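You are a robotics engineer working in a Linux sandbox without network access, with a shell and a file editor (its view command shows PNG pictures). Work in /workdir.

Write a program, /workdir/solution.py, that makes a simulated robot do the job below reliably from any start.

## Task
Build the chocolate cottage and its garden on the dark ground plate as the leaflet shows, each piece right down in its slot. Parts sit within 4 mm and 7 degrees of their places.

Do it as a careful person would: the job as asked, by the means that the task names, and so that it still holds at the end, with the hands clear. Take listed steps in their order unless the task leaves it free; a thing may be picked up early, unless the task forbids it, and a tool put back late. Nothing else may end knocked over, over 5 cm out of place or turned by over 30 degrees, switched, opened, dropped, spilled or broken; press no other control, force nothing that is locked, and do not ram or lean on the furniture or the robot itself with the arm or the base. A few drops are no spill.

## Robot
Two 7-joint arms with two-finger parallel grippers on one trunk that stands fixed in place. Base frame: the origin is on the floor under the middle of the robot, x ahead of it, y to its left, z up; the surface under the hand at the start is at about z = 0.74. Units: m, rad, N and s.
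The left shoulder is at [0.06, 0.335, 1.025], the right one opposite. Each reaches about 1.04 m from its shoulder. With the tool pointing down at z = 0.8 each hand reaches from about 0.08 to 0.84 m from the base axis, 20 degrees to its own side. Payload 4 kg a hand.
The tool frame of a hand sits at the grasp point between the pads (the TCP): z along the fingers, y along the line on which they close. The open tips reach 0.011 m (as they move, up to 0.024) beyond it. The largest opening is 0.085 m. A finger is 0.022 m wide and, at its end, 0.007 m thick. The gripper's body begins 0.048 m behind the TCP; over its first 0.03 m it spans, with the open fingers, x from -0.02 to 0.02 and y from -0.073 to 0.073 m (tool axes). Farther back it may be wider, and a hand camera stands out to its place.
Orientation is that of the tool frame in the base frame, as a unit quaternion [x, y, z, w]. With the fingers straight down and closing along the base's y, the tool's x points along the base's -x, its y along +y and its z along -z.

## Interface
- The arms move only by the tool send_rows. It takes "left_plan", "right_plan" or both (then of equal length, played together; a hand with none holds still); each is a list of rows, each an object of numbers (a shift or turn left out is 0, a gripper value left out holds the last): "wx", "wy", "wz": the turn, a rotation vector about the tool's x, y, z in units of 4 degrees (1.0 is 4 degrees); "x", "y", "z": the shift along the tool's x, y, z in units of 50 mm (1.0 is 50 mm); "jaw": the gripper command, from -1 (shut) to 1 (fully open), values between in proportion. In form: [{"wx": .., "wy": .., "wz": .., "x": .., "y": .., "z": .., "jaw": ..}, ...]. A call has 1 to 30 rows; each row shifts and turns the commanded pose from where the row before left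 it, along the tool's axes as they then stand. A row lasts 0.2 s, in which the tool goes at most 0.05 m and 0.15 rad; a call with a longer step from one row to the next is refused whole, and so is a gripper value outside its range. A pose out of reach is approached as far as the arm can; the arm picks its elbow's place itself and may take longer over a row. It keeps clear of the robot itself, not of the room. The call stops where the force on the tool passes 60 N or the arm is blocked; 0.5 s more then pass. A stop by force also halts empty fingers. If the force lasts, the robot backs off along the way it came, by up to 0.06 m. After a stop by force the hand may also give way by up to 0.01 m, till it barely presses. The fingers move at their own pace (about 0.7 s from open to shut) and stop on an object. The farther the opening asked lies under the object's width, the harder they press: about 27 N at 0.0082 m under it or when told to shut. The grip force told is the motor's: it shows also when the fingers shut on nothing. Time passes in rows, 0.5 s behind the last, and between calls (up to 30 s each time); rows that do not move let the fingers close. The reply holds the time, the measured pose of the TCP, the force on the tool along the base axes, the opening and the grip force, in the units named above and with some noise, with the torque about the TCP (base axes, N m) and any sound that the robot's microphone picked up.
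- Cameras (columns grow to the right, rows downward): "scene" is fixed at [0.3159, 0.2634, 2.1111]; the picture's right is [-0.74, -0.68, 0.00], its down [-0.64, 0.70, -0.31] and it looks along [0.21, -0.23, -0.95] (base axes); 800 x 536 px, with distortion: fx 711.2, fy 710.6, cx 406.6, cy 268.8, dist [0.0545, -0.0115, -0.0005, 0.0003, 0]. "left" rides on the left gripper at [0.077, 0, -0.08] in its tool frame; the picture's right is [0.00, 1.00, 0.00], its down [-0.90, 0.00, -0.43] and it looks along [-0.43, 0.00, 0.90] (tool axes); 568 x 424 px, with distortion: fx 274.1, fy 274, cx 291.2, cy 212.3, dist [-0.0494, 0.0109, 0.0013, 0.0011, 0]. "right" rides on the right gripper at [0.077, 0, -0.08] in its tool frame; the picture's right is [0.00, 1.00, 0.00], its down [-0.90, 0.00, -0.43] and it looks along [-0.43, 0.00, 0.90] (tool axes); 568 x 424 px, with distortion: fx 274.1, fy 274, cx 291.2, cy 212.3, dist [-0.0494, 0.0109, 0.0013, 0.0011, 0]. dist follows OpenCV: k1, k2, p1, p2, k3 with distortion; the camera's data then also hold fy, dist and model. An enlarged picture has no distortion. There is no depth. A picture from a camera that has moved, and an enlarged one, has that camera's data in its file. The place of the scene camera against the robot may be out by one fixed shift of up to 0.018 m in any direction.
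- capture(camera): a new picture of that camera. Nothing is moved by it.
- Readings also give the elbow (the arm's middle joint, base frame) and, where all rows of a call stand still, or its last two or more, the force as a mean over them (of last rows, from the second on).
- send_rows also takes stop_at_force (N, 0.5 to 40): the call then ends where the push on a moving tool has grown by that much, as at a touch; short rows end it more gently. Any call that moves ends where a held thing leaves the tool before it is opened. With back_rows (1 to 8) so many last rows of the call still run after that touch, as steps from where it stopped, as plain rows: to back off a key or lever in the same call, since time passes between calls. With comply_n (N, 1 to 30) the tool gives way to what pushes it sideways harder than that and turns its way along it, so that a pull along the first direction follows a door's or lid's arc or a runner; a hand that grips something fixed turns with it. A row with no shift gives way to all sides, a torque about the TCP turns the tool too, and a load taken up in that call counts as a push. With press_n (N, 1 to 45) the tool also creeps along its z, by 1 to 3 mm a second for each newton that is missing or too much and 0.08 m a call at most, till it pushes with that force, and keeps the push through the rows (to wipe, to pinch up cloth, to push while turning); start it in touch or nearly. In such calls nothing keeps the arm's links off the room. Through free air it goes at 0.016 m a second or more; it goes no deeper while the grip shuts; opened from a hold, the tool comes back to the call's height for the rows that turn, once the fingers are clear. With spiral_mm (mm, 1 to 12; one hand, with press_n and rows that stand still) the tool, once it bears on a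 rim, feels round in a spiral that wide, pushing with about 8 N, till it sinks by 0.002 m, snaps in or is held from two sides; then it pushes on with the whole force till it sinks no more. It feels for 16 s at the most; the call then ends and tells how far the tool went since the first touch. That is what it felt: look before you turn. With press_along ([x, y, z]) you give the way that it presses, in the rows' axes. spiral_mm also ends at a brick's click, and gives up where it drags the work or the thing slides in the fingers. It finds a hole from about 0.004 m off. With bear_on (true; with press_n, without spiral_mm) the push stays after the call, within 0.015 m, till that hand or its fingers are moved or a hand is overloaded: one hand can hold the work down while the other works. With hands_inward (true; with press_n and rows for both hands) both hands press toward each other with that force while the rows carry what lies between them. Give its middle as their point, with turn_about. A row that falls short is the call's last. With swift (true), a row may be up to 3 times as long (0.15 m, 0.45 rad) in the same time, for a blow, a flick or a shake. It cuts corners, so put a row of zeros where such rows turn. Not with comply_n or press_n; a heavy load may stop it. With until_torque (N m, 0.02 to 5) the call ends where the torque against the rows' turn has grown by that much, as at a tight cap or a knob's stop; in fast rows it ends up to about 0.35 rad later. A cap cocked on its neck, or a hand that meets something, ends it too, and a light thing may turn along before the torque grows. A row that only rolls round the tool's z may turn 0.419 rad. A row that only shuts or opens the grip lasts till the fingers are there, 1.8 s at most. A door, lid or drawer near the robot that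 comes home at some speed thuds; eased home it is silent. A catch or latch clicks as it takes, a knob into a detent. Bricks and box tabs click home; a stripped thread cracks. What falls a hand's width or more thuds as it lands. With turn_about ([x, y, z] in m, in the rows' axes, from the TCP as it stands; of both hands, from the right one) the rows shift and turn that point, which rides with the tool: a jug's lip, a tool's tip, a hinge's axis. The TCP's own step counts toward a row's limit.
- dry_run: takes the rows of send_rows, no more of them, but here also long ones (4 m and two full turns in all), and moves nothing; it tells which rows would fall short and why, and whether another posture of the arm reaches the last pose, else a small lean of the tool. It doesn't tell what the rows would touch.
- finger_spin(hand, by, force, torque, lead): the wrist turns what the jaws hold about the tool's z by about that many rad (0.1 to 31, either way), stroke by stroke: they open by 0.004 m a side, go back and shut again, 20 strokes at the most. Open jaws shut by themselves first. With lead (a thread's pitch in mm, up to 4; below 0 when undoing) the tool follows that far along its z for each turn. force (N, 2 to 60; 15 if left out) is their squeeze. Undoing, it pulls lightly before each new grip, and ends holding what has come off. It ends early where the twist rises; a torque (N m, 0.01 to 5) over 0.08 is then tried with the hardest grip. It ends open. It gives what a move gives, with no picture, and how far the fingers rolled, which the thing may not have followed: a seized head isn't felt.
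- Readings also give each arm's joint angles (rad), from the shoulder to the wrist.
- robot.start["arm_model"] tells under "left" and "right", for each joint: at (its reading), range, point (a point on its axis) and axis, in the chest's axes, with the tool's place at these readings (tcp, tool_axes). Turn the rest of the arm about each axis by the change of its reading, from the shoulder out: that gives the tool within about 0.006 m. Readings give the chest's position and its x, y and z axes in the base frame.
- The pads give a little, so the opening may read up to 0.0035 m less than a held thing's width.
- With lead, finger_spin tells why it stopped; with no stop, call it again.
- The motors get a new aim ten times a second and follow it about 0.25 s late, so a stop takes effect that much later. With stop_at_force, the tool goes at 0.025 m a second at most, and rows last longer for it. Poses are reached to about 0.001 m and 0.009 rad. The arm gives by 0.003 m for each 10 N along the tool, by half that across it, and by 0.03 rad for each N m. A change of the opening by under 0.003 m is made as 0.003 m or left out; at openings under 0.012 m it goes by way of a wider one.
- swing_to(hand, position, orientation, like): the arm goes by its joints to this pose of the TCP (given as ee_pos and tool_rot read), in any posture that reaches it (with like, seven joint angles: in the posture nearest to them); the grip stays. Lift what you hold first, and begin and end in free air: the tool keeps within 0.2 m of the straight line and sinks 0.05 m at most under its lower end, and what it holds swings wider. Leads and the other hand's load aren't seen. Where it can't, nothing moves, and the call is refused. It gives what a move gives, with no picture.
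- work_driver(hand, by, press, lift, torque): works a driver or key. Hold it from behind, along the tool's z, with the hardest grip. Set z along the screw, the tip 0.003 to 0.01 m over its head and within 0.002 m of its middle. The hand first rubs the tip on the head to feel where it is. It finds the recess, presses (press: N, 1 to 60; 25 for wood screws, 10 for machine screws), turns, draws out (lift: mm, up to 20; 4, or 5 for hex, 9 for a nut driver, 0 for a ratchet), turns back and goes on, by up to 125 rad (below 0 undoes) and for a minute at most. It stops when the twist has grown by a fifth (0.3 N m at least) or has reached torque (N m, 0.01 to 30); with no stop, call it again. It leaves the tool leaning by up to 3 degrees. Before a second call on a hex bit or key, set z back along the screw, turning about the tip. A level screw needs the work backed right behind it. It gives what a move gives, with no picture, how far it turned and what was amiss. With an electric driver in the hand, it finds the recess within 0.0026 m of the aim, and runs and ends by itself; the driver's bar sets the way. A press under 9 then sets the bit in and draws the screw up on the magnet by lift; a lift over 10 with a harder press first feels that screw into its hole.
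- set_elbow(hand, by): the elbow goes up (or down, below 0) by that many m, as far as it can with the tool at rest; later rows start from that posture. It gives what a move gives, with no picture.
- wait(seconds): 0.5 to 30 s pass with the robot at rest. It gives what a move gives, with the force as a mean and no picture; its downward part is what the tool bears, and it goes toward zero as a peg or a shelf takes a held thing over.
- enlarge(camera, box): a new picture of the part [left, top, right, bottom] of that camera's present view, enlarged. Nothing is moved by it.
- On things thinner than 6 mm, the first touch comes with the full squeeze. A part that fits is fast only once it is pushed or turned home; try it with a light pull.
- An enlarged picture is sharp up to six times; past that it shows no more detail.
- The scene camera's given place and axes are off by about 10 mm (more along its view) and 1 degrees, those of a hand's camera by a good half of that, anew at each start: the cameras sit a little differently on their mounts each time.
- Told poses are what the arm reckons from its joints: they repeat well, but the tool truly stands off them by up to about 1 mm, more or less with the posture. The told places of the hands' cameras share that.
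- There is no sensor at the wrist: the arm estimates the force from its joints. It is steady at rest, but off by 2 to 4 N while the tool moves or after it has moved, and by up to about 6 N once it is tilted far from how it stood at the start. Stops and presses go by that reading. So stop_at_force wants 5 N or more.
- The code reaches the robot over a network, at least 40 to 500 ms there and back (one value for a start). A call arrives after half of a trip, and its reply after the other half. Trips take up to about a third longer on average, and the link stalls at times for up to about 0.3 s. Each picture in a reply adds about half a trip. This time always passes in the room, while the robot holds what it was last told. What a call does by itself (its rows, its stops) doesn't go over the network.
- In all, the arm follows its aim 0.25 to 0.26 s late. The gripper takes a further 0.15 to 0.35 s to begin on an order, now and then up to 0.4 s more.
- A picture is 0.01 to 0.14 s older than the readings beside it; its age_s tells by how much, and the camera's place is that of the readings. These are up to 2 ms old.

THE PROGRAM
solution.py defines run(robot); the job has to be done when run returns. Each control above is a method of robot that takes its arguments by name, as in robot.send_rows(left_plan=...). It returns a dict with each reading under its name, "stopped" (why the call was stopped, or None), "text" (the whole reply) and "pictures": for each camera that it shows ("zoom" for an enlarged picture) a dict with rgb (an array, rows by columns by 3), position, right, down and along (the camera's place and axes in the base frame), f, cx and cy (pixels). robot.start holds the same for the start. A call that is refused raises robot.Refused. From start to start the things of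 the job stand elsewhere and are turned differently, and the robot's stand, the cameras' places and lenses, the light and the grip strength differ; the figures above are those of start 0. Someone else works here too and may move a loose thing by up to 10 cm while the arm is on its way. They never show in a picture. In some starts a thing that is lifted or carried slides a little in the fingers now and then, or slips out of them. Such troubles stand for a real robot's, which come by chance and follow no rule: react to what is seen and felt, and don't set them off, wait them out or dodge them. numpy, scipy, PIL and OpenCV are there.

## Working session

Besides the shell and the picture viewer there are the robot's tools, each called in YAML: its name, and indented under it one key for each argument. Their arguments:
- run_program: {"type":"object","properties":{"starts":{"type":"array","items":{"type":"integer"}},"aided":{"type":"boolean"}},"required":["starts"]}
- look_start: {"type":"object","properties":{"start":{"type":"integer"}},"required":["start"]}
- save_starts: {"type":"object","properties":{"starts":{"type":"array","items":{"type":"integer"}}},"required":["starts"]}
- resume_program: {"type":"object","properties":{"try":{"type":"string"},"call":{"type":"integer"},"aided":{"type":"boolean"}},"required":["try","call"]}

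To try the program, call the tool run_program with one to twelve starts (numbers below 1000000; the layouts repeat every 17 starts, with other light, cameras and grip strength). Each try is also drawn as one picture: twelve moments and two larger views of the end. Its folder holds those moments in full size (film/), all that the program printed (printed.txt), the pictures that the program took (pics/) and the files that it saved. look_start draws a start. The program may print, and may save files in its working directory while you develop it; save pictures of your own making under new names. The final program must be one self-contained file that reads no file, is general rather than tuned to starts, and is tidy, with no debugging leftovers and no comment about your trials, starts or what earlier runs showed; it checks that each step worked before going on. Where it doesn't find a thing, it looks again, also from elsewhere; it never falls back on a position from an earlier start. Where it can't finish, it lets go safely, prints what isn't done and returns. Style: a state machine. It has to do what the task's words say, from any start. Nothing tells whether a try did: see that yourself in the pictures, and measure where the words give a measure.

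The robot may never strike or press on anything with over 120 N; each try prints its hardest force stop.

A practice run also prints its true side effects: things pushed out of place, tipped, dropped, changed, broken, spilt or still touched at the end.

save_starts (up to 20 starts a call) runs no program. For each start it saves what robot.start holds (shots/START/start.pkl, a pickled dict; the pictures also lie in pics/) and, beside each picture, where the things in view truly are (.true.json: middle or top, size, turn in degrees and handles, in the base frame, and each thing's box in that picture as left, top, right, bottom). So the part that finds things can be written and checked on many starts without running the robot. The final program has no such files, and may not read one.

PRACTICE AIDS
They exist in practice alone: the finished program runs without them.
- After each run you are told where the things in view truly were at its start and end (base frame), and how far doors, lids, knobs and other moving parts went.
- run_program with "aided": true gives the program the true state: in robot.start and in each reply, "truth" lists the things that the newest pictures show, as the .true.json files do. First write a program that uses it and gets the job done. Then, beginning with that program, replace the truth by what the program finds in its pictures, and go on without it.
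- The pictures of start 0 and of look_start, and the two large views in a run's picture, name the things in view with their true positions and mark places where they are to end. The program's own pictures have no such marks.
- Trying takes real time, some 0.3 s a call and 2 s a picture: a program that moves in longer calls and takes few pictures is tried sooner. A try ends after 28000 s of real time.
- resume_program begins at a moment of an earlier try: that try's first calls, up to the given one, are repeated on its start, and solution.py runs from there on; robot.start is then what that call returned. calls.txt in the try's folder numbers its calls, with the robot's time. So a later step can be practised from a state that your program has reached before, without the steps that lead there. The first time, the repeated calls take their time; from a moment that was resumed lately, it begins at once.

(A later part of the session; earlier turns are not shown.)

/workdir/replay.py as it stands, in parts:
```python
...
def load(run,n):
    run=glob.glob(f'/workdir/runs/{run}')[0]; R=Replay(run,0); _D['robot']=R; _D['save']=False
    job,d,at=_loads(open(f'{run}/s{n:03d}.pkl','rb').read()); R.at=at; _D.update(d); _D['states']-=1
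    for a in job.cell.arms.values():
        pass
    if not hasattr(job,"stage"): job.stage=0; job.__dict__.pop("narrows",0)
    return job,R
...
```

```bash
cd /workdir && cat src/h_cell.py
```

```text
# ---------------------------------------------------------------- the work cell

TABLE_HEIGHT = 0.74
HEADROOM = 0.14         # nothing on the table stands higher, but for the leaflet at its back
TABLE = Shape([box((400, 1300), (-800, 800), (-40, 0), "table", exact=False)])
BACKDROP = Shape([plank([(0, 0), (160, 340), (400, 340), (400, 0)], 800, "table", exact=False)])
MOUNT_DOUBT, STATION_DOUBT = (6, 6, 6, 0.6, 0.6, 0.6), (0.8, 0.8, 0.8, 0.15, 0.15, 0.15)
SURE, CERTAIN = 0.7, 0.85       # the share of its edges that a thing has to show to be found again, or at first

# Doubts about the place of a piece that should stand in its seat or its rack, in the piece's axes.
MISFITS = [(0, (0.6, 0.6, 0.4, 0.4, 0.4, 1), 0), (0.1, (2, 2, 2, 2, 2, 3), 0), (0.17, (4, 4, 6, 10, 6, 6), 0)]


def halo(shape, T, margin):
    """Corners of a box round the shape at this pose."""
    return apply(T, shape.frame + np.sign(shape.frame - shape.middle) * margin)


class Cell:
    """The two arms and what is known of the things on the table."""

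    def __init__(self, robot):
        self.rig = Rig(robot)
        self.arms = {hand: Arm(self.rig, hand) for hand in HANDS}
        self.table = Thing(TABLE, shift(Z * TABLE_HEIGHT))
        self.missing = [Thing(kind.shape, np.eye(4), kind=kind) for kind in [PLATE, *RACKS, *LOOSE]]
        self.plate, self.strays, self.doubt = self.missing[0], set(), MOUNT_DOUBT
        self.inventory = self.missing + [Thing(kind.shape, standing(x, y, RACK_FLOOR), root, kind)
                                         for root in self.missing for kind, x, y in RACKS.get(root.kind, ())]

    @property
    def things(self):
        """All that stands on the table at a known place."""
        return [t for t in self.inventory if t.chain[0] in self.inventory and t.chain[0] not in self.missing]

    @property
    def level(self):
        return self.table.pose[2, 3]

    @property
    def floor(self):
        return self.level + HEADROOM

    def family(self, root):
        return [thing for thing in self.inventory if root in thing.chain]

    def other(self, arm):
        return self.arms[OTHER[arm.hand]]

    def backdrop(self, points):
        """A leaning wall right behind the plate and these points, where the leaflet may stand."""
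        return Thing(BACKDROP, shift((np.vstack([points, self.plate.corners])[:, 0].max() + 0.025, 0, self.level)))

    def lose(self, thing, astray=False):
        """Forgets where the thing is. A stray may lie anyhow, and is taken before the others of its kind."""
        thing.put(thing.pose)
        self.missing.append(thing)
        self.strays |= {thing} if astray else set()

    # ------------------------------------------------------------ moving

    def router(self, arm, low=False):
        scene = arm, self.other(arm), self.things + [self.table], self.floor
        return Carrier(*scene, Relief(self.things, self.plate, self.level)) if low else Router(*scene)

    def reach(self, arm, goal, posture, apart=0.02, low=False):
        """Takes the tool to the goal if there is a way, and if the other hand is so far from it."""
        hems_in = -arm.side * goal[1, 3] > ACROSS and not self.is_parked(self.other(arm))
        if hems_in or not self.router(arm).arms_are_apart(posture, [goal], apart):
            return False
        detour, departed = False, False
        for _ in range(4):
            legs = self.router(arm, low).route(arm.tool, arm.joints, goal, posture, detour)
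            if legs is None:
                break
            if legs[0][1] is None and len(legs) > 1 and not departed:
                arm.go(legs[0][0])
                departed = True
                continue
            try:
                for target, q in legs:
                    arm.go(target) if q is None else arm.swing(target, q)
                return True
            except Refusal:
                detour = True
        return False

    def travel(self, arm, goal, posture):
        """Takes the tool to the goal, with a load low if it can; the other arm makes way if it has to."""
        other = self.other(arm)
        if arm.side * (other.tool[1, 3] - goal[1, 3]) > 0.03:
            self.park(other)
        for low in (True, False) if arm.load else (False,):
            if self.reach(arm, goal, posture, low=low) or self.park(other) and self.reach(arm, goal, posture, low=low):
                return
        if not (self.park(arm) and self.park(other) and self.reach(arm, goal, posture)):
            raise Setback(f"the {arm.hand} arm finds no free way")

    @staticmethod
    def is_parked(arm):
        return np.abs(arm.model.rest(arm.joints[6]) - arm.joints).max() < 0.2

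    def park(self, arm):
        posture = arm.model.rest(arm.joints[6])
        return self.is_parked(arm) or self.reach(arm, arm.model.forward(posture)[0][0], posture)

    def easiest(self, arm, tool):
        """The posture for a tool pose that is least awkward and least far, with its cost."""
        options = [(strain + 0.2 * np.abs(track[0] - arm.joints).max(), track[0]) for strain, track in arm.model.postures([tool])]
        return min(options, key=lambda option: option[0], default=(np.inf, None))

    def outlook(self, arm, focus, distance, *angles):
        """A list of the nearest tool pose, from this distance on, that looks at the focus from high enough and in reach."""
        tools = np.array([lookout(arm, focus, distance + more, *angles) for more in np.arange(0, 0.16, 0.025)])
        return list(tools[(swept(arm.outline, tools)[..., 2].min(1) > self.floor) & (arm.model.spare_reach(tools) > 0.025)][:1])

    def face(self, arm, focus, distance, elevation, azimuth, rolls=(0, 60, -60)):
        """Points the arm's camera at the focus, about as asked; false if it can't."""
        options = []
        for lower, roll in product((0, 10, 20), rolls):
            for tool in self.outlook(arm, focus, distance, elevation - lower, azimuth, roll):
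                cost, posture = self.easiest(arm, tool)
                cost += lower / 10 + 0.4 * bool(roll) + 10 * np.linalg.norm(tool[:3, 3] - focus)
                options += [(cost, tool, posture)] * (posture is not None)
        return any(self.reach(arm, tool, posture) or self.park(self.other(arm)) and self.reach(arm, tool, posture)
                   for _, tool, posture in sorted(options, key=lambda option: option[0])[:3])

    def lay_down(self, arm):
        """Lowers the load, however it is held, onto a free part of the table, and lets it go."""
        piece, points, relief = arm.load, arm.outline, Relief(self.things, self.plate, self.level)
        middle, lowest = piece.middle, apply(arm.tool, points)[:, 2].min()
        places = np.array(list(product(np.arange(0.52, 0.8, 0.02), np.arange(-0.5, 0.51, 0.02))))
        for place in places[np.argsort(relief.harm(places) + 2 * np.linalg.norm(places - middle[:2], axis=1))]:
            spot = shift(np.r_[place - middle[:2], self.level - lowest]) @ arm.tool
            above = raised(spot, HEADROOM)
            if arm.model.spare_reach(np.array([spot, above])).min() > 0.02:
                room = clearance(points, line(above, spot), self.things, 0.02).min()
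                posture = self.easiest(arm, above)[1] if room > 0.015 else None
                if posture is not None:
                    self.travel(arm, above, posture)
                    arm.way_out = 0.03, above[2, 3]
                    arm.set_down(spot)
                    self.lose(piece, astray=True)
                    return arm.withdraw()
        raise Setback("there is no room to lay the piece down")

    def doubt_meter(self, holder, part):
        """A function that tells how unsure the load's corners are at this pose, for a pose of the watching hand."""
        arm, ghost = self.other(holder), Thing(holder.load.shape, part).loosen((1, 1, 1, 1, 1, 1))
        tool = part @ inv(holder.load.local)
        things = self.things + holder.forearm_at(tool) + [Thing(hand_at(holder.opening), tool)]
        known = information(holder.sight(tool, things, 2), ghost) + np.diag((4 * ghost.spread) ** -2.0)
        known[5, 5] += 1e6 * (holder.load.kind.turns == ROUND)
        levers = [np.c_[np.eye(3), np.cross(corner - ghost.middle, np.eye(3))] for corner in apply(part, ghost.shape.frame)]

        def doubt(spot):
            covariance = np.linalg.inv(known + information(arm.sight(spot, things + [Thing(hand_at(arm.opening), spot)], 2), ghost))
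            return np.sqrt(max(np.trace(lever @ covariance @ lever.T) for lever in levers))
        return doubt

    def watch(self, holder, part, path):
        """Brings the free hand to where its camera tells most about the load, here and at that pose, clear of the path."""
        arm, shape = self.other(holder), holder.load.shape
        busy = [Thing(hand_at(holder.opening + 2 * RELEASE_GAP), T) for T in path] + holder.forearm_at(path[0]) + holder.body
        there, here = self.doubt_meter(holder, part), self.doubt_meter(holder, holder.load.pose)
        outline, options = arm.outline, []
        spots = [lookout(arm, apply(part, shape.middle), *angles) for angles in product((0.23, 0.3), (30, 44, 60), range(-60, 121, 20))]
        for spot in [arm.tool] + spots:
            sight = arm.sight(spot, [])
            if (arm.model.spare_reach(spot) > 0.03 and apply(spot, outline)[:, 2].min() > self.floor - 0.005
                    and sight.shows(sight.project(halo(shape, part, 0.03))[0]).all()
                    and clearance(outline, spot, busy + [self.backdrop(part[:3, 3])], 0.04)[0] > 0.03):
                options.append(((there(spot) + 0.1 * here(spot)) / (0.3 * MM) + 0.3 * bool(gap(spot, arm.tool)[0] > MM), spot))
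        options = sorted(options, key=lambda option: option[0])[:12]
        options = [(cost + extra / 2, spot, q) for cost, spot in options for extra, q in [self.easiest(arm, spot)] if q is not None]
        for _, spot, posture in sorted(options, key=lambda option: option[0]):
            staying = gap(spot, arm.tool)[0] < MM
            if distances(arm.model.bones(arm.joints if staying else posture), busy, 0.09).min() > 0.08:
                if staying or self.reach(arm, spot, posture):
                    return
        if not self.park(arm):
            raise Setback(f"the {arm.hand} hand cannot make way")

    # ------------------------------------------------------------ looking

    def look(self, arm, around=None):
        view = arm.view(self.things + [part for each in self.arms.values() for part in each.body], around)
        view.station.free(self.doubt, arm.mount.local)
        return view

    def register(self, views, root, spread, without=None):
        """Finds a thing that stands on the table anew, near its known place; gives the share of its edges seen."""
        family = [thing for thing in self.family(root) if thing is not without]
        fit(views, [root.loosen((spread, spread, 0, 0, 0, spread * 0.9))], family, rounds=0)
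        for view in views:
            fit([view], [view.station], family, rounds=0)
        fit(views, [root] + [view.station for view in views], family, searches=0)
        return support(views, family)

    def find_plate(self, views, spread):
        if not views or self.register(views, self.plate, spread) < SURE - 0.1:
            self.lose(self.plate)
            raise Setback("the plate is not where it was")

    def look_round(self, spots, distance, count, around=None):
        """Views from the places that show most of the spots, and from different sides."""
        focus, views, seen = spots.mean(0), [], []

        def shown(sight):
            eye = sight.pose[:3, 3]
            free = cast(sight.things, eye, unit(spots - eye))[0] > np.linalg.norm(spots - eye, axis=1) - 2 * MM
            return unit(eye - focus), free & sight.shows(sight.project(spots)[0])

        def gain(option):
            arm, tool, _ = option
            way, worth = shown(arm.sight(tool, self.things + self.other(arm).body))
            for earlier, old in seen:
                worth = worth * np.where(old, 0.1 + 0.5 * min(np.linalg.norm(way - earlier), 1), 1)
            return worth.sum() * (1 if -arm.side * tool[1, 3] < ACROSS else 0.4)

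        options = [(arm, tool, angles) for arm in self.arms.values() if not arm.load
                   for angles in product((38, 55, 78), range(-60, 121, 30)) for tool in self.outlook(arm, focus, distance, *angles)]
        for _ in range(min(count + 6, len(options))):
            arm, _, angles = options.pop(np.argmax([gain(option) for option in options]))
            arm.set_jaws(FULL_OPENING)
            if self.face(arm, focus, distance, *angles):
                views.append(self.look(arm, around))
                fit(views[-1:], [views[-1].station], self.things, rounds=1)
                seen.append(shown(views[-1]))
                if len(views) == count:
                    break
        return views

    def close_looks(self, piece, count, margin=0.03):
        spots = apply(piece.pose, piece.shape.speckle[0][:150])
        return self.look_round(spots, 0.25, count, halo(piece.shape, piece.pose, margin))

    def recheck(self, piece, place, views):
        """Fits a piece anew, in doubt also from elsewhere; unless it is at this place, it is taken as lost."""
        place = piece.kind.nearest(place, piece.pose)
        for last in (False, True):
            piece.put(place, piece.parent)
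            views = views + (self.close_looks(piece, 2) if last else [])
            refind(views, piece.free(np.zeros(6)), MISFITS)
            share, count = agreement(views, [piece])
            if piece.kind.sits_at(piece.pose, place) and (share > 0.5 and count > 15 or last and (share > 0.35 or count <= 15)):
                piece.put(blend(place, piece.pose, 0.6), piece.parent)
                return True
        self.lose(piece, astray=True)
        return False

    def review(self, views, things):
        """Rechecks the pieces that the views don't show as they should."""
        for thing in things:
            share, count = agreement(views, [thing])
            if thing.kind.pinches and share < 0.5 and count > 30:
                self.recheck(thing, thing.pose, [])

    def identify(self, arm, view, root):
        """Places a missing thing if the view shows it resting as usual, and a close look bears that out."""
        family = self.family(root)
        for poses in guesses(view, root.kind, self.level)[:3]:
            if view.shows(view.project(apply(poses[0], root.shape.skin))[0]).mean() < 0.85:
                continue
            close, verdicts = self.look(arm, halo(root.shape, poses[0], 0.02)), []
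            for T in poses:
                root.put(T)
                close.station.change = np.zeros(6)
                fit([close], [root.loosen((6, 6, 0, 0, 0, 7)), close.station], family, searches=2)
                verdicts.append((support([close], family) * (exposure(close, family) > 0.65), root.pose))
            share, T = max(verdicts, key=lambda verdict: verdict[0])
            if share > CERTAIN:
                root.put(T)
                self.missing.remove(root)
                view.things += family
                for thing in self.things:
                    if thing.parent is None and thing.kind in LOOSE and thing is not root:
                        if distances(thing.corners, family, MM).min() < -2 * MM:
                            self.lose(thing)
                return

    def search(self, wanted):
        """Looks from one place after another for things that rest as usual; pieces that don't show so are strays."""
        last = [t.middle[:2] for t in wanted if t.middle[2] > self.level - 0.1] or [(0.7, 0)] * (self.plate in wanted)
        places = [(y >= 0, x, y, 65, 20) for x, y in last[:1]] + [(y < 0, x, y, 55, 50) for x, y in last[:1]]
        places += [(left, x, y if left else -y, elevation, azimuth) for x, y, elevation, azimuth in (
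            (0.7, 0.33, 65, 0), (0.8, 0.15, 55, 40), (0.8, 0.48, 55, -20), (0.6, 0.1, 75, 60), (0.6, 0.5, 75, -30),
            (0.88, 0.3, 50, 10)) for left in (True, False)]
        for left, x, y, elevation, azimuth in places:
            if not set(wanted) & set(self.missing):
                return
            arm = self.arms["left" if left else "right"]
            if not arm.load:
                arm.set_jaws(FULL_OPENING)
                if self.face(arm, np.array([x, y, self.level]), 0.36, elevation, azimuth):
                    view = self.look(arm)
                    for root in [thing for thing in wanted if thing in self.missing]:
                        self.identify(arm, view, root)
        for thing in set(wanted) & set(self.missing):
            if not thing.kind.pinches:
                raise Setback(f"the {thing.kind.name} is not found")
            self.strays.add(thing)

    def pin_down(self, piece, T, wide):
        """Looks closely at where the wide views hint at a stray; if it rests there, places it and gives the new views."""
        piece.put(T)
        close, span, verdicts = self.close_looks(piece, 3), piece.shape.radius + 0.015, [(0, T)]
        views, low = (close + wide)[:3], np.maximum(piece.middle - span, (-1, -1, self.level))
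        for score, T in likely_poses(views, piece.kind, low, piece.middle + span)[:5]:
            piece.put(piece.kind.levelled(T))
            fit(views, [piece.loosen((2, 2, 2, 4, 4, 4))], [piece], searches=2)
            afloat = abs(distances(apply(piece.pose, piece.shape.skin), self.things + [self.table], 0.02).min())
            verdicts.append((support(views, [piece]) + min(2 * score, 0.3) - 30 * max(afloat - 2 * MM, 0), piece.pose))
        share, T = max(verdicts, key=lambda verdict: verdict[0])
        if share < SURE:
            return None
        piece.put(piece.kind.levelled(T))
        under = [base for base in self.things if not base.kind.pinches and np.isfinite(cast([base], piece.middle, -Z[None])[0][0])]
        piece.put(piece.pose, *under[:1])
        self.missing.remove(piece)
        return close

    def hunt(self, piece):
        """Finds a stray however it lies, beginning where it was last, and makes sure of the pieces near it."""
        last = np.clip(piece.middle[:2], *BENCH + [(0.14, 0.1), (-0.2, -0.1)])
        grounds = sorted(product((0.6, 0.8), np.arange(-0.48, 0.49, 0.24)), key=lambda place: np.linalg.norm(place - last))
        for place in [last, *np.array(grounds)]:
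            spots = np.array([(*place + step, self.level + 0.02) for step in product(np.linspace(-0.13, 0.13, 11), repeat=2)])
            views, tried = self.look_round(spots, 0.32, 3), []
            low, high = np.r_[np.maximum(place - 0.2, BENCH[0]), self.level], np.r_[place + 0.2, self.floor]
            for score, T in likely_poses(views, piece.kind, low, high) if len(views) > 1 else ():
                middle = apply(T, piece.shape.middle)
                if score > 0.02 and len(tried) < 3 and all(np.linalg.norm(middle - old) > 0.03 for old in tried):
                    tried.append(middle)
                    close = self.pin_down(piece, T, views)
                    if close is not None:
                        for view in views + close:
                            view.things.append(piece)
                        near = [thing for thing in self.things if cdist([thing.middle[:2]], [last, middle[:2]]).min() < 0.15]
                        return self.review(views + close, [thing for thing in near if thing is not piece])
        piece.put(shift(np.r_[last, self.level]))
        raise Setback(f"the {piece.kind.name} is not found")

    def calibrate(self):
        """Finds how the hands' cameras sit, and the table's height, from views of the plate."""
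        views = []
        for arm in self.arms.values():
            before = len(views)
            for elevation, azimuth, roll in ((62, 10, 0), (42, -25, 0), (62, 10, -115), (42, 75, 0)):
                if self.face(arm, self.plate.middle, 0.29, elevation, azimuth, [roll * arm.side]):
                    view = self.look(arm)
                    fit([view], [view.station.allow((8, 8, 8, 1, 1, 1))], [self.plate], searches=2)
                    if agreement([view], [self.plate])[0] > SURE:
                        views.append(view)
            if len(views) - before < 3:
                self.lose(self.plate)
                raise Setback(f"the {arm.hand} camera does not show the plate where it was")
            self.park(arm)
        frames = [arm.mount.free(MOUNT_DOUBT) for arm in self.arms.values()] + [self.plate.loosen((10, 10, 3, 0, 0, 2))]
        fit(views, frames + [view.station.allow((0.5, 0.5, 0.5, 0.08, 0.08, 0.08)) for view in views], [self.plate], 0, 3)
        self.table.put(shift(Z * self.plate.pose[2, 3]))
        self.doubt = STATION_DOUBT
```

```bash
cd /workdir && cat /tmp/t25.py; cat crop.py; ls runs | tail -n 30; ls runs/018_start28 | head -n 20; ls runs/018_start28/film
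```

```text
import sys; A=sys.argv[1:]; sys.argv=['x']
exec(open('/workdir/replay.py').read().split("if __name__")[0])
for run in A:
    reps=pickle.load(open(f'/workdir/runs/{run}/replies.pkl','rb')); last=None; out=[]
    for k,(c,r) in enumerate(reps):
        if isinstance(r,str) or not r.get('truth'): continue
        tr=r['truth']; pl=[t for t in tr if 'plate' in t['name']]
        if not pl: continue
        P=shift(np.array(pl[0]['centre']))@turn(Z,pl[0]['yaw']); row={}
        for t in tr:
            if 'roof' in t['name'] or 'wafer' in t['name']:
                c_=apply(inv(P),np.array(t['centre']))*1000-(5,22,0)
                if abs(c_[0])<40 and abs(c_[1])<20 and c_[2]<104-22*('roof' in t['name']): row['W' if 'wafer' in t['name'] else 'R' if c_[0]>0 else 'L']=(round(c_[0],1),round(c_[2]))
        if 'time_s' in r: tt=r['time_s']
        ch={a:b for a,b in row.items() if not last or last.get(a)!=b}
        if ch: out.append(f"{k}@{tt:.0f}"+''.join(f' {a}{b[0]}/{b[1]}' for a,b in ch.items())); last={**(last or {}),**row}
    print(run,' | '.join(out))
"""crop.py RUN STATE: big crops round the piece in each fitted view of that state, plain and with the model"""
import sys; A=sys.argv[1:]; sys.argv=['x']
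exec(open('/workdir/replay.py').read().split("if __name__")[0])
job,R=load(A[0],int(A[1])); out=[]; seen=set()
def hk(views,traced,r):
    if len(traced)>1 or not traced[0].kind.pinches: return
    for v in views:
        if id(v) in seen and len(A)<4: continue
        seen.add(id(v)); keep.append(v)
        p=v.project(traced[0].corners)[0]; c=(p.min(0)+p.max(0))/2; h=max(np.ptp(p,axis=0).max()/2*1.15,30); k=190/h
        M=np.array([[k,0,190-k*c[0]],[0,k,190-k*c[1]]]); im=cv2.warpAffine(v.rgb,M,(380,380),flags=cv2.INTER_CUBIC)
        im=(255*np.clip(im/230,0,1)**0.6).astype(np.uint8)[...,::-1].copy(); o=im.copy(); tr=Trace(v,traced)
        if len(tr.points):
            s,of=tr.scan(5); ok=(s*(np.abs(of)<(1.2+0.35*tr.per_mm)[:,None])).max(1)>np.where(tr.plain,0.3,0.15)
            for q,g,m in zip(tr.pixels,ok,tr.plain): cv2.circle(o,tuple(np.rint((M@np.r_[q,1])*8).astype(int)),10,((0,255,0) if g else (0,0,255)) if m else ((255,200,0) if g else (255,0,255)),-1,cv2.LINE_AA,3)
        out.extend([im,o])
keep=[]; _D['hook']=hk
try:
    for _ in range(int(A[2]) if len(A)>2 else 1): job.state=getattr(job,job.state.name.lower())()
except (Setback,IndexError) as e: print('ENDED',repr(e))
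mont(out[:12],4,'/workdir/v/m.png')
014_start0
014_start1
014_start2
014_start3
014_start4
014_start5
015_start0
015_start1
015_start2
015_start3
016_start0
016_start2
016_start3
016_start5
016_start6
016_start7
016_start8
016_start9
017_start10
017_start11
017_start12
017_start13
018_start25
018_start26
018_start27
018_start28
018_start29
018_start30
018_start31
018_start32
calls.txt
film
film.png
log.txt
pics
printed.txt
replies.pkl
s001.pkl
s002.pkl
s003.pkl
s004.pkl
s005.pkl
s006.pkl
s007.pkl
s008.pkl
s009.pkl
s010.pkl
s011.pkl
s012.pkl
s013.pkl
00_0s.png
01_48s.png
02_95s.png
03_148s.png
04_218s.png
05_280s.png
06_391s.png
07_488s.png
08_676s.png
09_937s.png
10_1049s.png
11_1176s.png
```

```bash
cd /workdir && python3 - <<'E'
import json
d=json.load(open('shots/0/pics/000_scene.true.json')) if __import__('os').path.exists('shots/0/pics/000_scene.true.json') else None
import glob
print(glob.glob('shots/0/*'), glob.glob('shots/0/pics/*'))
print(json.dumps(d)[:5000])
E
```

```text
['shots/0/start.pkl', 'shots/0/pics'] ['shots/0/pics/000_scene.png', 'shots/0/pics/000_left.json', 'shots/0/pics/000_left.png', 'shots/0/pics/000_scene.json', 'shots/0/pics/000_scene.true.json', 'shots/0/pics/000_right.true.json', 'shots/0/pics/000_right.png', 'shots/0/pics/000_left.true.json', 'shots/0/pics/000_right.json']
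{"time_s": 0.0, "things": [{"name": "chocolate ground plate", "centre": [0.722, -0.071, 0.748], "size": [0.264, 0.204, 0.017], "yaw": -95.0, "tilt": 0, "foot_top_z": [0.74, 0.757], "box": [272, 177, 434, 307]}, {"name": "chocolate gable", "centre": [0.709, 0.341, 0.792], "size": [0.107, 0.008, 0.096], "yaw": -82.0, "tilt": 0, "foot_top_z": [0.744, 0.84], "box": [177, 372, 220, 422]}, {"name": "chocolate gable", "centre": [0.66, 0.334, 0.792], "size": [0.107, 0.008, 0.096], "yaw": -82.0, "tilt": 0, "foot_top_z": [0.744, 0.84], "box": [198, 387, 240, 439]}, {"name": "chocolate side wall", "centre": [0.61, 0.327, 0.775], "size": [0.082, 0.008, 0.063], "yaw": -82.0, "tilt": 0, "foot_top_z": [0.744, 0.807], "box": [224, 408, 262, 452]}, {"name": "chocolate side wall", "centre": [0.561, 0.32, 0.775], "size": [0.082, 0.008, 0.063], "yaw": -82.0, "tilt": 0, "foot_top_z": [0.744, 0.807], "box": [246, 424, 283, 468]}, {"name": "pink chocolate door", "centre": [0.578, 0.201, 0.77], "size": [0.026, 0.006, 0.052], "yaw": -82.0, "tilt": 0, "foot_top_z": [0.744, 0.796]}, {"name": "chocolate chimney", "centre": [0.711, 0.22, 0.799], "size": [0.02, 0.02, 0.111], "yaw": -82.0, "tilt": 0, "foot_top_z": [0.744, 0.855], "box": [235, 335, 259, 361]}, {"name": "toadstool stalk", "centre": [0.642, 0.21, 0.76], "size": [0.014, 0.014, 0.033], "yaw": -82.0, "tilt": 0, "foot_top_z": [0.744, 0.777], "box": [275, 368, 285, 379]}, {"name": "lower tree half", "centre": [0.662, -0.295, 0.787], "size": [0.054, 0.006, 0.087], "yaw": -98.0, "tilt": 0, "foot_top_z": [0.744, 0.831], "box": [438, 174, 459, 200]}, {"name": "upper tree half", "centre": [0.65, -0.384, 0.794], "size": [0.054, 0.006, 0.101], "yaw": -98.0, "tilt": 0, "foot_top_z": [0.744, 0.845], "box": [470, 148, 491, 176]}, {"name": "chocolate fence",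 "centre": [0.613, -0.288, 0.762], "size": [0.046, 0.006, 0.037], "yaw": -98.0, "tilt": 0, "foot_top_z": [0.744, 0.781], "box": [454, 199, 473, 218]}, {"name": "chocolate fence", "centre": [0.6, -0.377, 0.762], "size": [0.046, 0.006, 0.037], "yaw": -98.0, "tilt": 0, "foot_top_z": [0.744, 0.781], "box": [487, 174, 506, 193]}, {"name": "chocolate fence", "centre": [0.563, -0.281, 0.762], "size": [0.046, 0.006, 0.037], "yaw": -98.0, "tilt": 0, "foot_top_z": [0.744, 0.781], "box": [470, 216, 489, 236]}, {"name": "chocolate roof", "centre": [0.789, -0.274, 0.749], "size": [0.058, 0.116, 0.018], "yaw": -93.0, "tilt": 0, "foot_top_z": [0.74, 0.758], "box": [369, 136, 426, 189]}, {"name": "chocolate roof", "centre": [0.832, -0.379, 0.749], "size": [0.058, 0.116, 0.018], "yaw": -111.0, "tilt": 0, "foot_top_z": [0.74, 0.758], "box": [392, 92, 440, 146]}, {"name": "wafer roll", "centre": [0.726, -0.507, 0.745], "size": [0.011, 0.011, 0.11], "yaw": -119.0, "tilt": 90, "foot_top_z": [0.739, 0.752], "box": [479, 91, 502, 136]}]}
```

```bash
cd /workdir && export OMP_NUM_THREADS=1; python3 /tmp/t25.py 018_start25 018_start26 018_start27 018_start28 018_start29 018_start30 018_start31 018_start32 017_start10 017_start11 | cut -c1-900; grep -n -i "roof" runs/018_start28/log.txt | head -n 40 | cut -c1-220
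```

```text
018_start25 314@575 R22.8/76 | 372@692 L-23.9/77 | 375@695 L-22.9/76 | 471@851 W0.4/102 | 511@927 R22.8/75 L-22.9/75 | 512@928 R22.8/76 L-22.9/76
018_start26 343@737 R23.4/76 | 346@741 R22.2/76 | 430@974 L-23.2/76 | 431@974 R23.1/76 | 433@978 L-22.2/76 | 485@1080 R22.2/76 | 532@1165 W0.3/102 | 563@1243 R23.1/76
018_start27 324@572 R21.9/76 | 327@576 R22.9/76 | 381@686 R22.9/75 L-23.2/77 | 384@689 L-23.2/76 | 387@692 R24.0/76 L-22.1/76 | 388@694 R23.1/76 | 488@875 W-0.2/102 | 529@951 L-23.1/76 | 659@1187 R23.0/76
018_start28 363@663 R23.5/76 | 364@663 R23.4/76 | 365@663 R23.5/76 | 366@667 R22.4/76 | 426@776 L-24.7/75 | 429@779 L-23.7/74 | 526@944 W-2.9/100 | 559@1050 R29.6/79 W-6.3/103 | 566@1059 R27.7/76 W-2.9/100
018_start29 358@728 R23.3/76 | 359@728 R23.2/76 | 414@841 L-24.0/75 | 508@1001 W-2.8/100 | 509@1002 W-2.8/101 | 549@1079 W-2.8/100 | 552@1083 W-2.8/101 | 689@1356 W-2.8/100 | 692@1360 W-2.8/101 | 724@1411 W-2.8/100 | 727@1414 W-2.8/101 | 761@1482 W-2.8/100 | 764@1485 W-2.8/101 | 821@1631 W-2.8/100 | 824@1635 W-2.8/101
018_start30 340@671 R24.7/76 | 341@671 R23.6/76 | 343@675 R22.6/76 | 397@794 L-23.6/75 | 496@976 W-1.5/101 | 535@1054 R22.6/75 | 536@1056 R22.6/76
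018_start31 316@572 R23.8/76 | 319@576 R22.8/76 | 376@684 L-23.3/76 | 377@684 L-23.3/77 | 379@687 L-22.3/76 | 474@842 W0.8/102
018_start32 339@586 R23.7/77 | 341@586 R23.7/76 | 342@589 R22.7/76 | 392@696 L-22.8/77 | 395@698 L-22.8/76 | 487@849 W-0.6/102 | 753@1312 W-0.5/102 | 768@1326 W-0.6/102
017_start10 
017_start11 
39:      agree roof 1.00 n216 pic16
40:      agree roof 0.60 n182 pic16
41:      agree roof 1.00 n216 pic16
42:      agree roof 0.60 n182 pic16
43:      agree roof 1.00 n216 pic17
44:      agree roof 1.00 n216 pic17
45:      agree roof 0.73 n176 pic17
46:      agree roof 0.73 n176 pic17
53:    roof [ 792.6 -393.6  748.8] yaw -94.9 tilt 0.0
54:    roof [ 801.6 -275.   748.8] yaw -67.8 tilt 0.0
550:== 66 CHECK [right roof] call 322 t 577 cpu 83
564:== 67 CHOOSE [right roof] call 325 t 578 cpu 84
566:== 68 LOCATE [right roof] call 325 t 578 cpu 86
569:      agree roof 0.99 n194 pic125
570:    AT roof [ 792.9 -393.9  748.8] yaw -94.9 tilt 0.0
571:    TRUE chocolate roof [ 792. -393.  749.] -95.0 0
572:== 69 PICK [right roof] call 328 t 590 cpu 87
576:      agree roof 0.12 n181 pic126
577:  SETBACK the roof is no longer where it was
578:== 70 RECOVER [right roof] call 332 t 596 cpu 87
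581:== 71 CHOOSE [right roof] call 334 t 598 cpu 87
582:== 72 SURVEY [right roof] call 334 t 598 cpu 87
586:      agree roof 1.00 n235 pic128
587:      agree roof 0.80 n231 pic128
588:      agree roof 1.00 n235 pic128
589:      agree roof 0.80 n231 pic128
593:    roof [ 829.3 -448.   748.8] yaw -96.3 tilt 0.0
594:    roof [ 801.6 -275.   748.8] yaw -67.8 tilt 0.0
599:== 73 CHOOSE [right roof] call 339 t 608 cpu 88
601:== 74 LOCATE [right roof] call 339 t 608 cpu 90
604:      agree roof 1.00 n194 pic129
605:    AT roof [ 801.7 -274.8  748.8] yaw -67.8 tilt 0.0
606:    TRUE chocolate roof [ 801. -275.  749.] -68.0 0
607:== 75 PICK [right roof] call 342 t 620 cpu 90
611:      agree roof 1.00 n180 pic130
616:== 76 CARRY [right roof] call 350 t 633 cpu 90
623:      agree roof 0.83 n242 pic132
624:      agree roof 0.83 n242 pic132
625:      agree roof 0.83 n240 pic132
627:== 77 ALIGN [right roof] call 357 t 651 cpu 91
```

```bash
cd /workdir && cat src/e_rig.py
```

```text
# ---------------------------------------------------------------- the robot

# Doubts about a held piece's known place, in the tool's axes: once it was seen there, as gripped, and after slides.
SLIPS = [(0, (0.3, 0.2, 0.3, 0.25, 0.3, 0.25), 0), (0.07, (1.3, 0.6, 1.3, 0.6, 1.3, 0.6), 0), (0.14, (3, 0.8, 3, 1, 5, 1), 0),
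         *((0.21, (8, 1, 8, 2, 14, 2), degrees) for degrees in (0, 25, -25, 50, -50))]
FAINT_GRIP, GENTLE_GRIP = 0.35, 1.1     # N: a soft piece is felt at all, and is held well enough


class Setback(Exception):
    """A step did not work out."""


class Refusal(Setback):
    """The robot refused a call."""


def camera_pose(picture):
    axes = np.c_[picture["right"], picture["down"], picture["along"]]
    return pose(Rotation.from_matrix(axes).as_matrix(), picture["position"])


class Rig:
    """The robot with its latest readings."""

    def __init__(self, robot):
        self.robot, self.reading = robot, robot.start

    def call(self, control, **arguments):
        try:
            reply = getattr(self.robot, control)(**arguments)
        except self.robot.Refused as refusal:
            raise Refusal(f"{control} was refused: {refusal}")
        if "left_ee_pos" in reply:
            self.reading = reply
        return reply


class Arm:
    """One arm with its hand, its camera and what it holds."""

    def __init__(self, rig, hand):
        self.rig, self.hand, self.side = rig, hand, SIDE[hand]
        self.model = Kinematics(hand, rig.reading)
        first = rig.reading["pictures"][hand]
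        self.lens = first["f"], np.array([first["cx"], first["cy"]]), np.array(first["rgb"].shape[1::-1])
        self.nominal = inv(pose(self.model.tool[:3, :3], self.read("ee_pos"))) @ camera_pose(first)
        self.mount, self.station = Frame(self.nominal), Frame(self.tool)
        self.load, self.width, self.slips, self.asked = None, 0, SLIPS, FULL_OPENING
        self.way_out = None

    def read(self, name):
        return np.array(self.rig.reading[f"{self.hand}_{name}"], float)

    @property
    def tool(self):
        return pose(Rotation.from_quat(self.read("tool_rot")).as_matrix(), self.read("ee_pos"))

    @property
    def opening(self):
        return float(self.read("opening"))

    @property
    def joints(self):
        return self.read("joint angles")

    @property
    def body(self):
        """The hand, the limbs and the load as things."""
        return [Thing(hand_at(self.opening), self.tool)] + self.model.limbs(self.joints) + [self.load] * bool(self.load)

    @property
    def outline(self):
        """Points of the hand and its load, in the tool's frame."""
        hand = hand_at(self.opening)
        load = [apply(self.load.local, self.load.shape.skin[::2])] if self.load else []
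        return np.vstack([hand.corners, hand.skin[::4]] + load)

    @property
    def envelope(self):
        """The outline, with the load also as it may come to hang."""
        return np.vstack([self.outline] + ([sway(self.load.shape, self.load.local, self.width)] if self.load else []))

    def forearm_at(self, tool):
        """About where the forearm and the wrist would be with the tool at a pose near this one."""
        return [Thing(limb.shape, tool @ inv(self.tool) @ limb.pose) for limb in self.model.limbs(self.joints)[1:]]

    def stand_at(self, tool):
        self.station = Frame(tool)
        if self.load:
            self.load.parent = self.station

    def told(self, tool):
        """The pose to ask for, so that the tool comes to this one as the last fit has it."""
        return self.tool @ inv(self.station.local) @ tool

    def move(self, control, **arguments):
        """Gives the reason if the robot stopped short."""
        stopped = self.rig.call(control, **arguments)["stopped"]
        self.stand_at(self.tool)
        if self.load and not self.load.kind.soft and not self.holds(self.load.kind):
            raise Setback(f"the {self.load.kind.name} slipped out of the {self.hand} hand")
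        return stopped

    def follow(self, poses, **options):
        rows = []
        for A, B in zip([self.tool] + poses, poses):
            step = untwist(inv(A) @ B) / np.repeat([0.05, 4 * DEG], 3)
            rows.append(dict(zip(("x", "y", "z", "wx", "wy", "wz"), map(float, step))))
        for first in range(0, len(rows), 30):
            stopped = self.move("send_rows", **{self.hand + "_plan": rows[first:first + 30]}, **options)
            if stopped:
                return stopped
        return None

    def go(self, *targets, pace=0.03, **options):
        """Goes straight through the targets, where nothing should be in the way."""
        legs = [line(A, B, pace) for A, B in zip((self.tool,) + targets, targets) if not np.allclose(A, B)]
        stopped = self.follow(sum(legs, []), **options)
        if stopped:
            raise Setback(f"the {self.hand} arm was stopped: {stopped}")

    def settle(self, target, within=0.7 * MM, tries=2):
        for _ in range(tries):
            distance, angle = gap(self.tool, target)
            if distance > within or angle > 0.6 * DEG:
                self.go(blend(self.tool, target, 0.8), pace=4 * MM)

    def withdraw(self):
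        """Leaves a narrow place by its way out: an empty hand steps back by so much, then it rises to such a height."""
        if self.way_out:
            back, top = self.way_out
            self.way_out = 0, top
            off = self.tool @ shift(-Z * (0 if self.load else back))
            rise = max(top - off[2, 3], 0)
            self.go(off, raised(off, min(rise, 0.02)), pace=6 * MM)
            if rise > 0.02:
                self.go(raised(off, rise))
            self.way_out = None

    def swing(self, target, posture):
        stopped = self.move("swing_to", hand=self.hand, position=target[:3, 3].tolist(), like=posture.tolist(),
                            orientation=Rotation.from_matrix(target[:3, :3]).as_quat().tolist())
        if stopped:
            raise Setback(f"the {self.hand} arm was stopped: {stopped}")

    def set_jaws(self, opening):
        opening = float(np.clip(opening, 0, FULL_OPENING))
        if opening != self.asked:
            self.asked = opening
            self.move("send_rows", **{self.hand + "_plan": [{"jaw": 2 * opening / FULL_OPENING - 1}]})

    def pressure(self):
        """The grip force, as the mean of a few readings."""
        return np.mean([self.rig.call("wait", seconds=0.5)[f"{self.hand}_gripper_force"] for _ in range(3)])

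    def holds(self, kind):
        return self.pressure() > FAINT_GRIP if kind.soft else self.opening > self.asked + 0.6 * MM

    def grip(self, piece, way):
        for count, squeeze in enumerate(piece.kind.squeezes):
            if count:
                self.set_jaws(way.width + 2 * RELEASE_GAP)
            self.set_jaws(way.width - squeeze * MM)
            if piece.kind.soft and self.pressure() > GENTLE_GRIP:
                break
        if not self.holds(piece.kind) or self.opening > way.width + 2.5 * MM:
            found = self.opening
            self.set_jaws(way.width + 2 * PICK_GAP)
            raise Setback(f"the jaws closed to {found / MM:.1f} mm on the {piece.kind.name}")
        piece.put(self.station.pose @ inv(way.grip), self.station)
        self.load, self.width, self.slips = piece, way.width, SLIPS[1:]
        self.note_grip()

    def note_grip(self):
        """Takes the load's present place as the one from which it may slide, and turn about the pads."""
        self.load.free(np.zeros(6), inv(self.load.local) @ pad_middle(self.width))

    def let_go(self, gap_):
        self.load = None
        self.set_jaws(self.width + 2 * gap_)

    def set_down(self, tool):
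        """Lowers the load till it touches, about at this pose of the tool, and lets it go."""
        piece = self.load
        self.go(raised(tool, self.tool[2, 3] - tool[2, 3]))
        self.follow(line(self.tool, raised(tool, 0.012), 4 * MM) + line(raised(tool, 0.012), raised(
            tool, -3 * MM * (not piece.kind.soft)), 2 * MM), stop_at_force=6)
        piece.put(piece.pose)
        self.let_go(PICK_GAP)

    def sight(self, tool, things, zoom=1):
        """What the camera would see with the tool at this pose."""
        return Sight(*(zoom * v for v in self.lens), Frame(tool), self.mount, things)

    def view(self, things, around=None):
        """A new picture; given points, it is enlarged as far as it still shows them."""
        sight = self.sight(self.tool, things)
        pixels = np.clip(sight.project(around)[0], 0, sight.size) if around is not None else np.array([(0, 0), sight.size])
        half = sight.size / 2 * max(0.18, (np.ptp(pixels, axis=0) / sight.size).max())
        if half[0] > 0.43 * sight.size[0]:
            picture = self.rig.call("capture", camera=self.hand)["pictures"][self.hand]
        else:
            middle = np.clip((pixels.min(0) + pixels.max(0)) / 2, half, sight.size - half)
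            box_ = np.r_[middle - half, middle + half].round().tolist()
            picture = self.rig.call("enlarge", camera=self.hand, box=box_)["pictures"]["zoom"]
        self.stand_at(camera_pose(picture) @ inv(self.nominal))
        return View(picture, self.station, self.mount, things)
```

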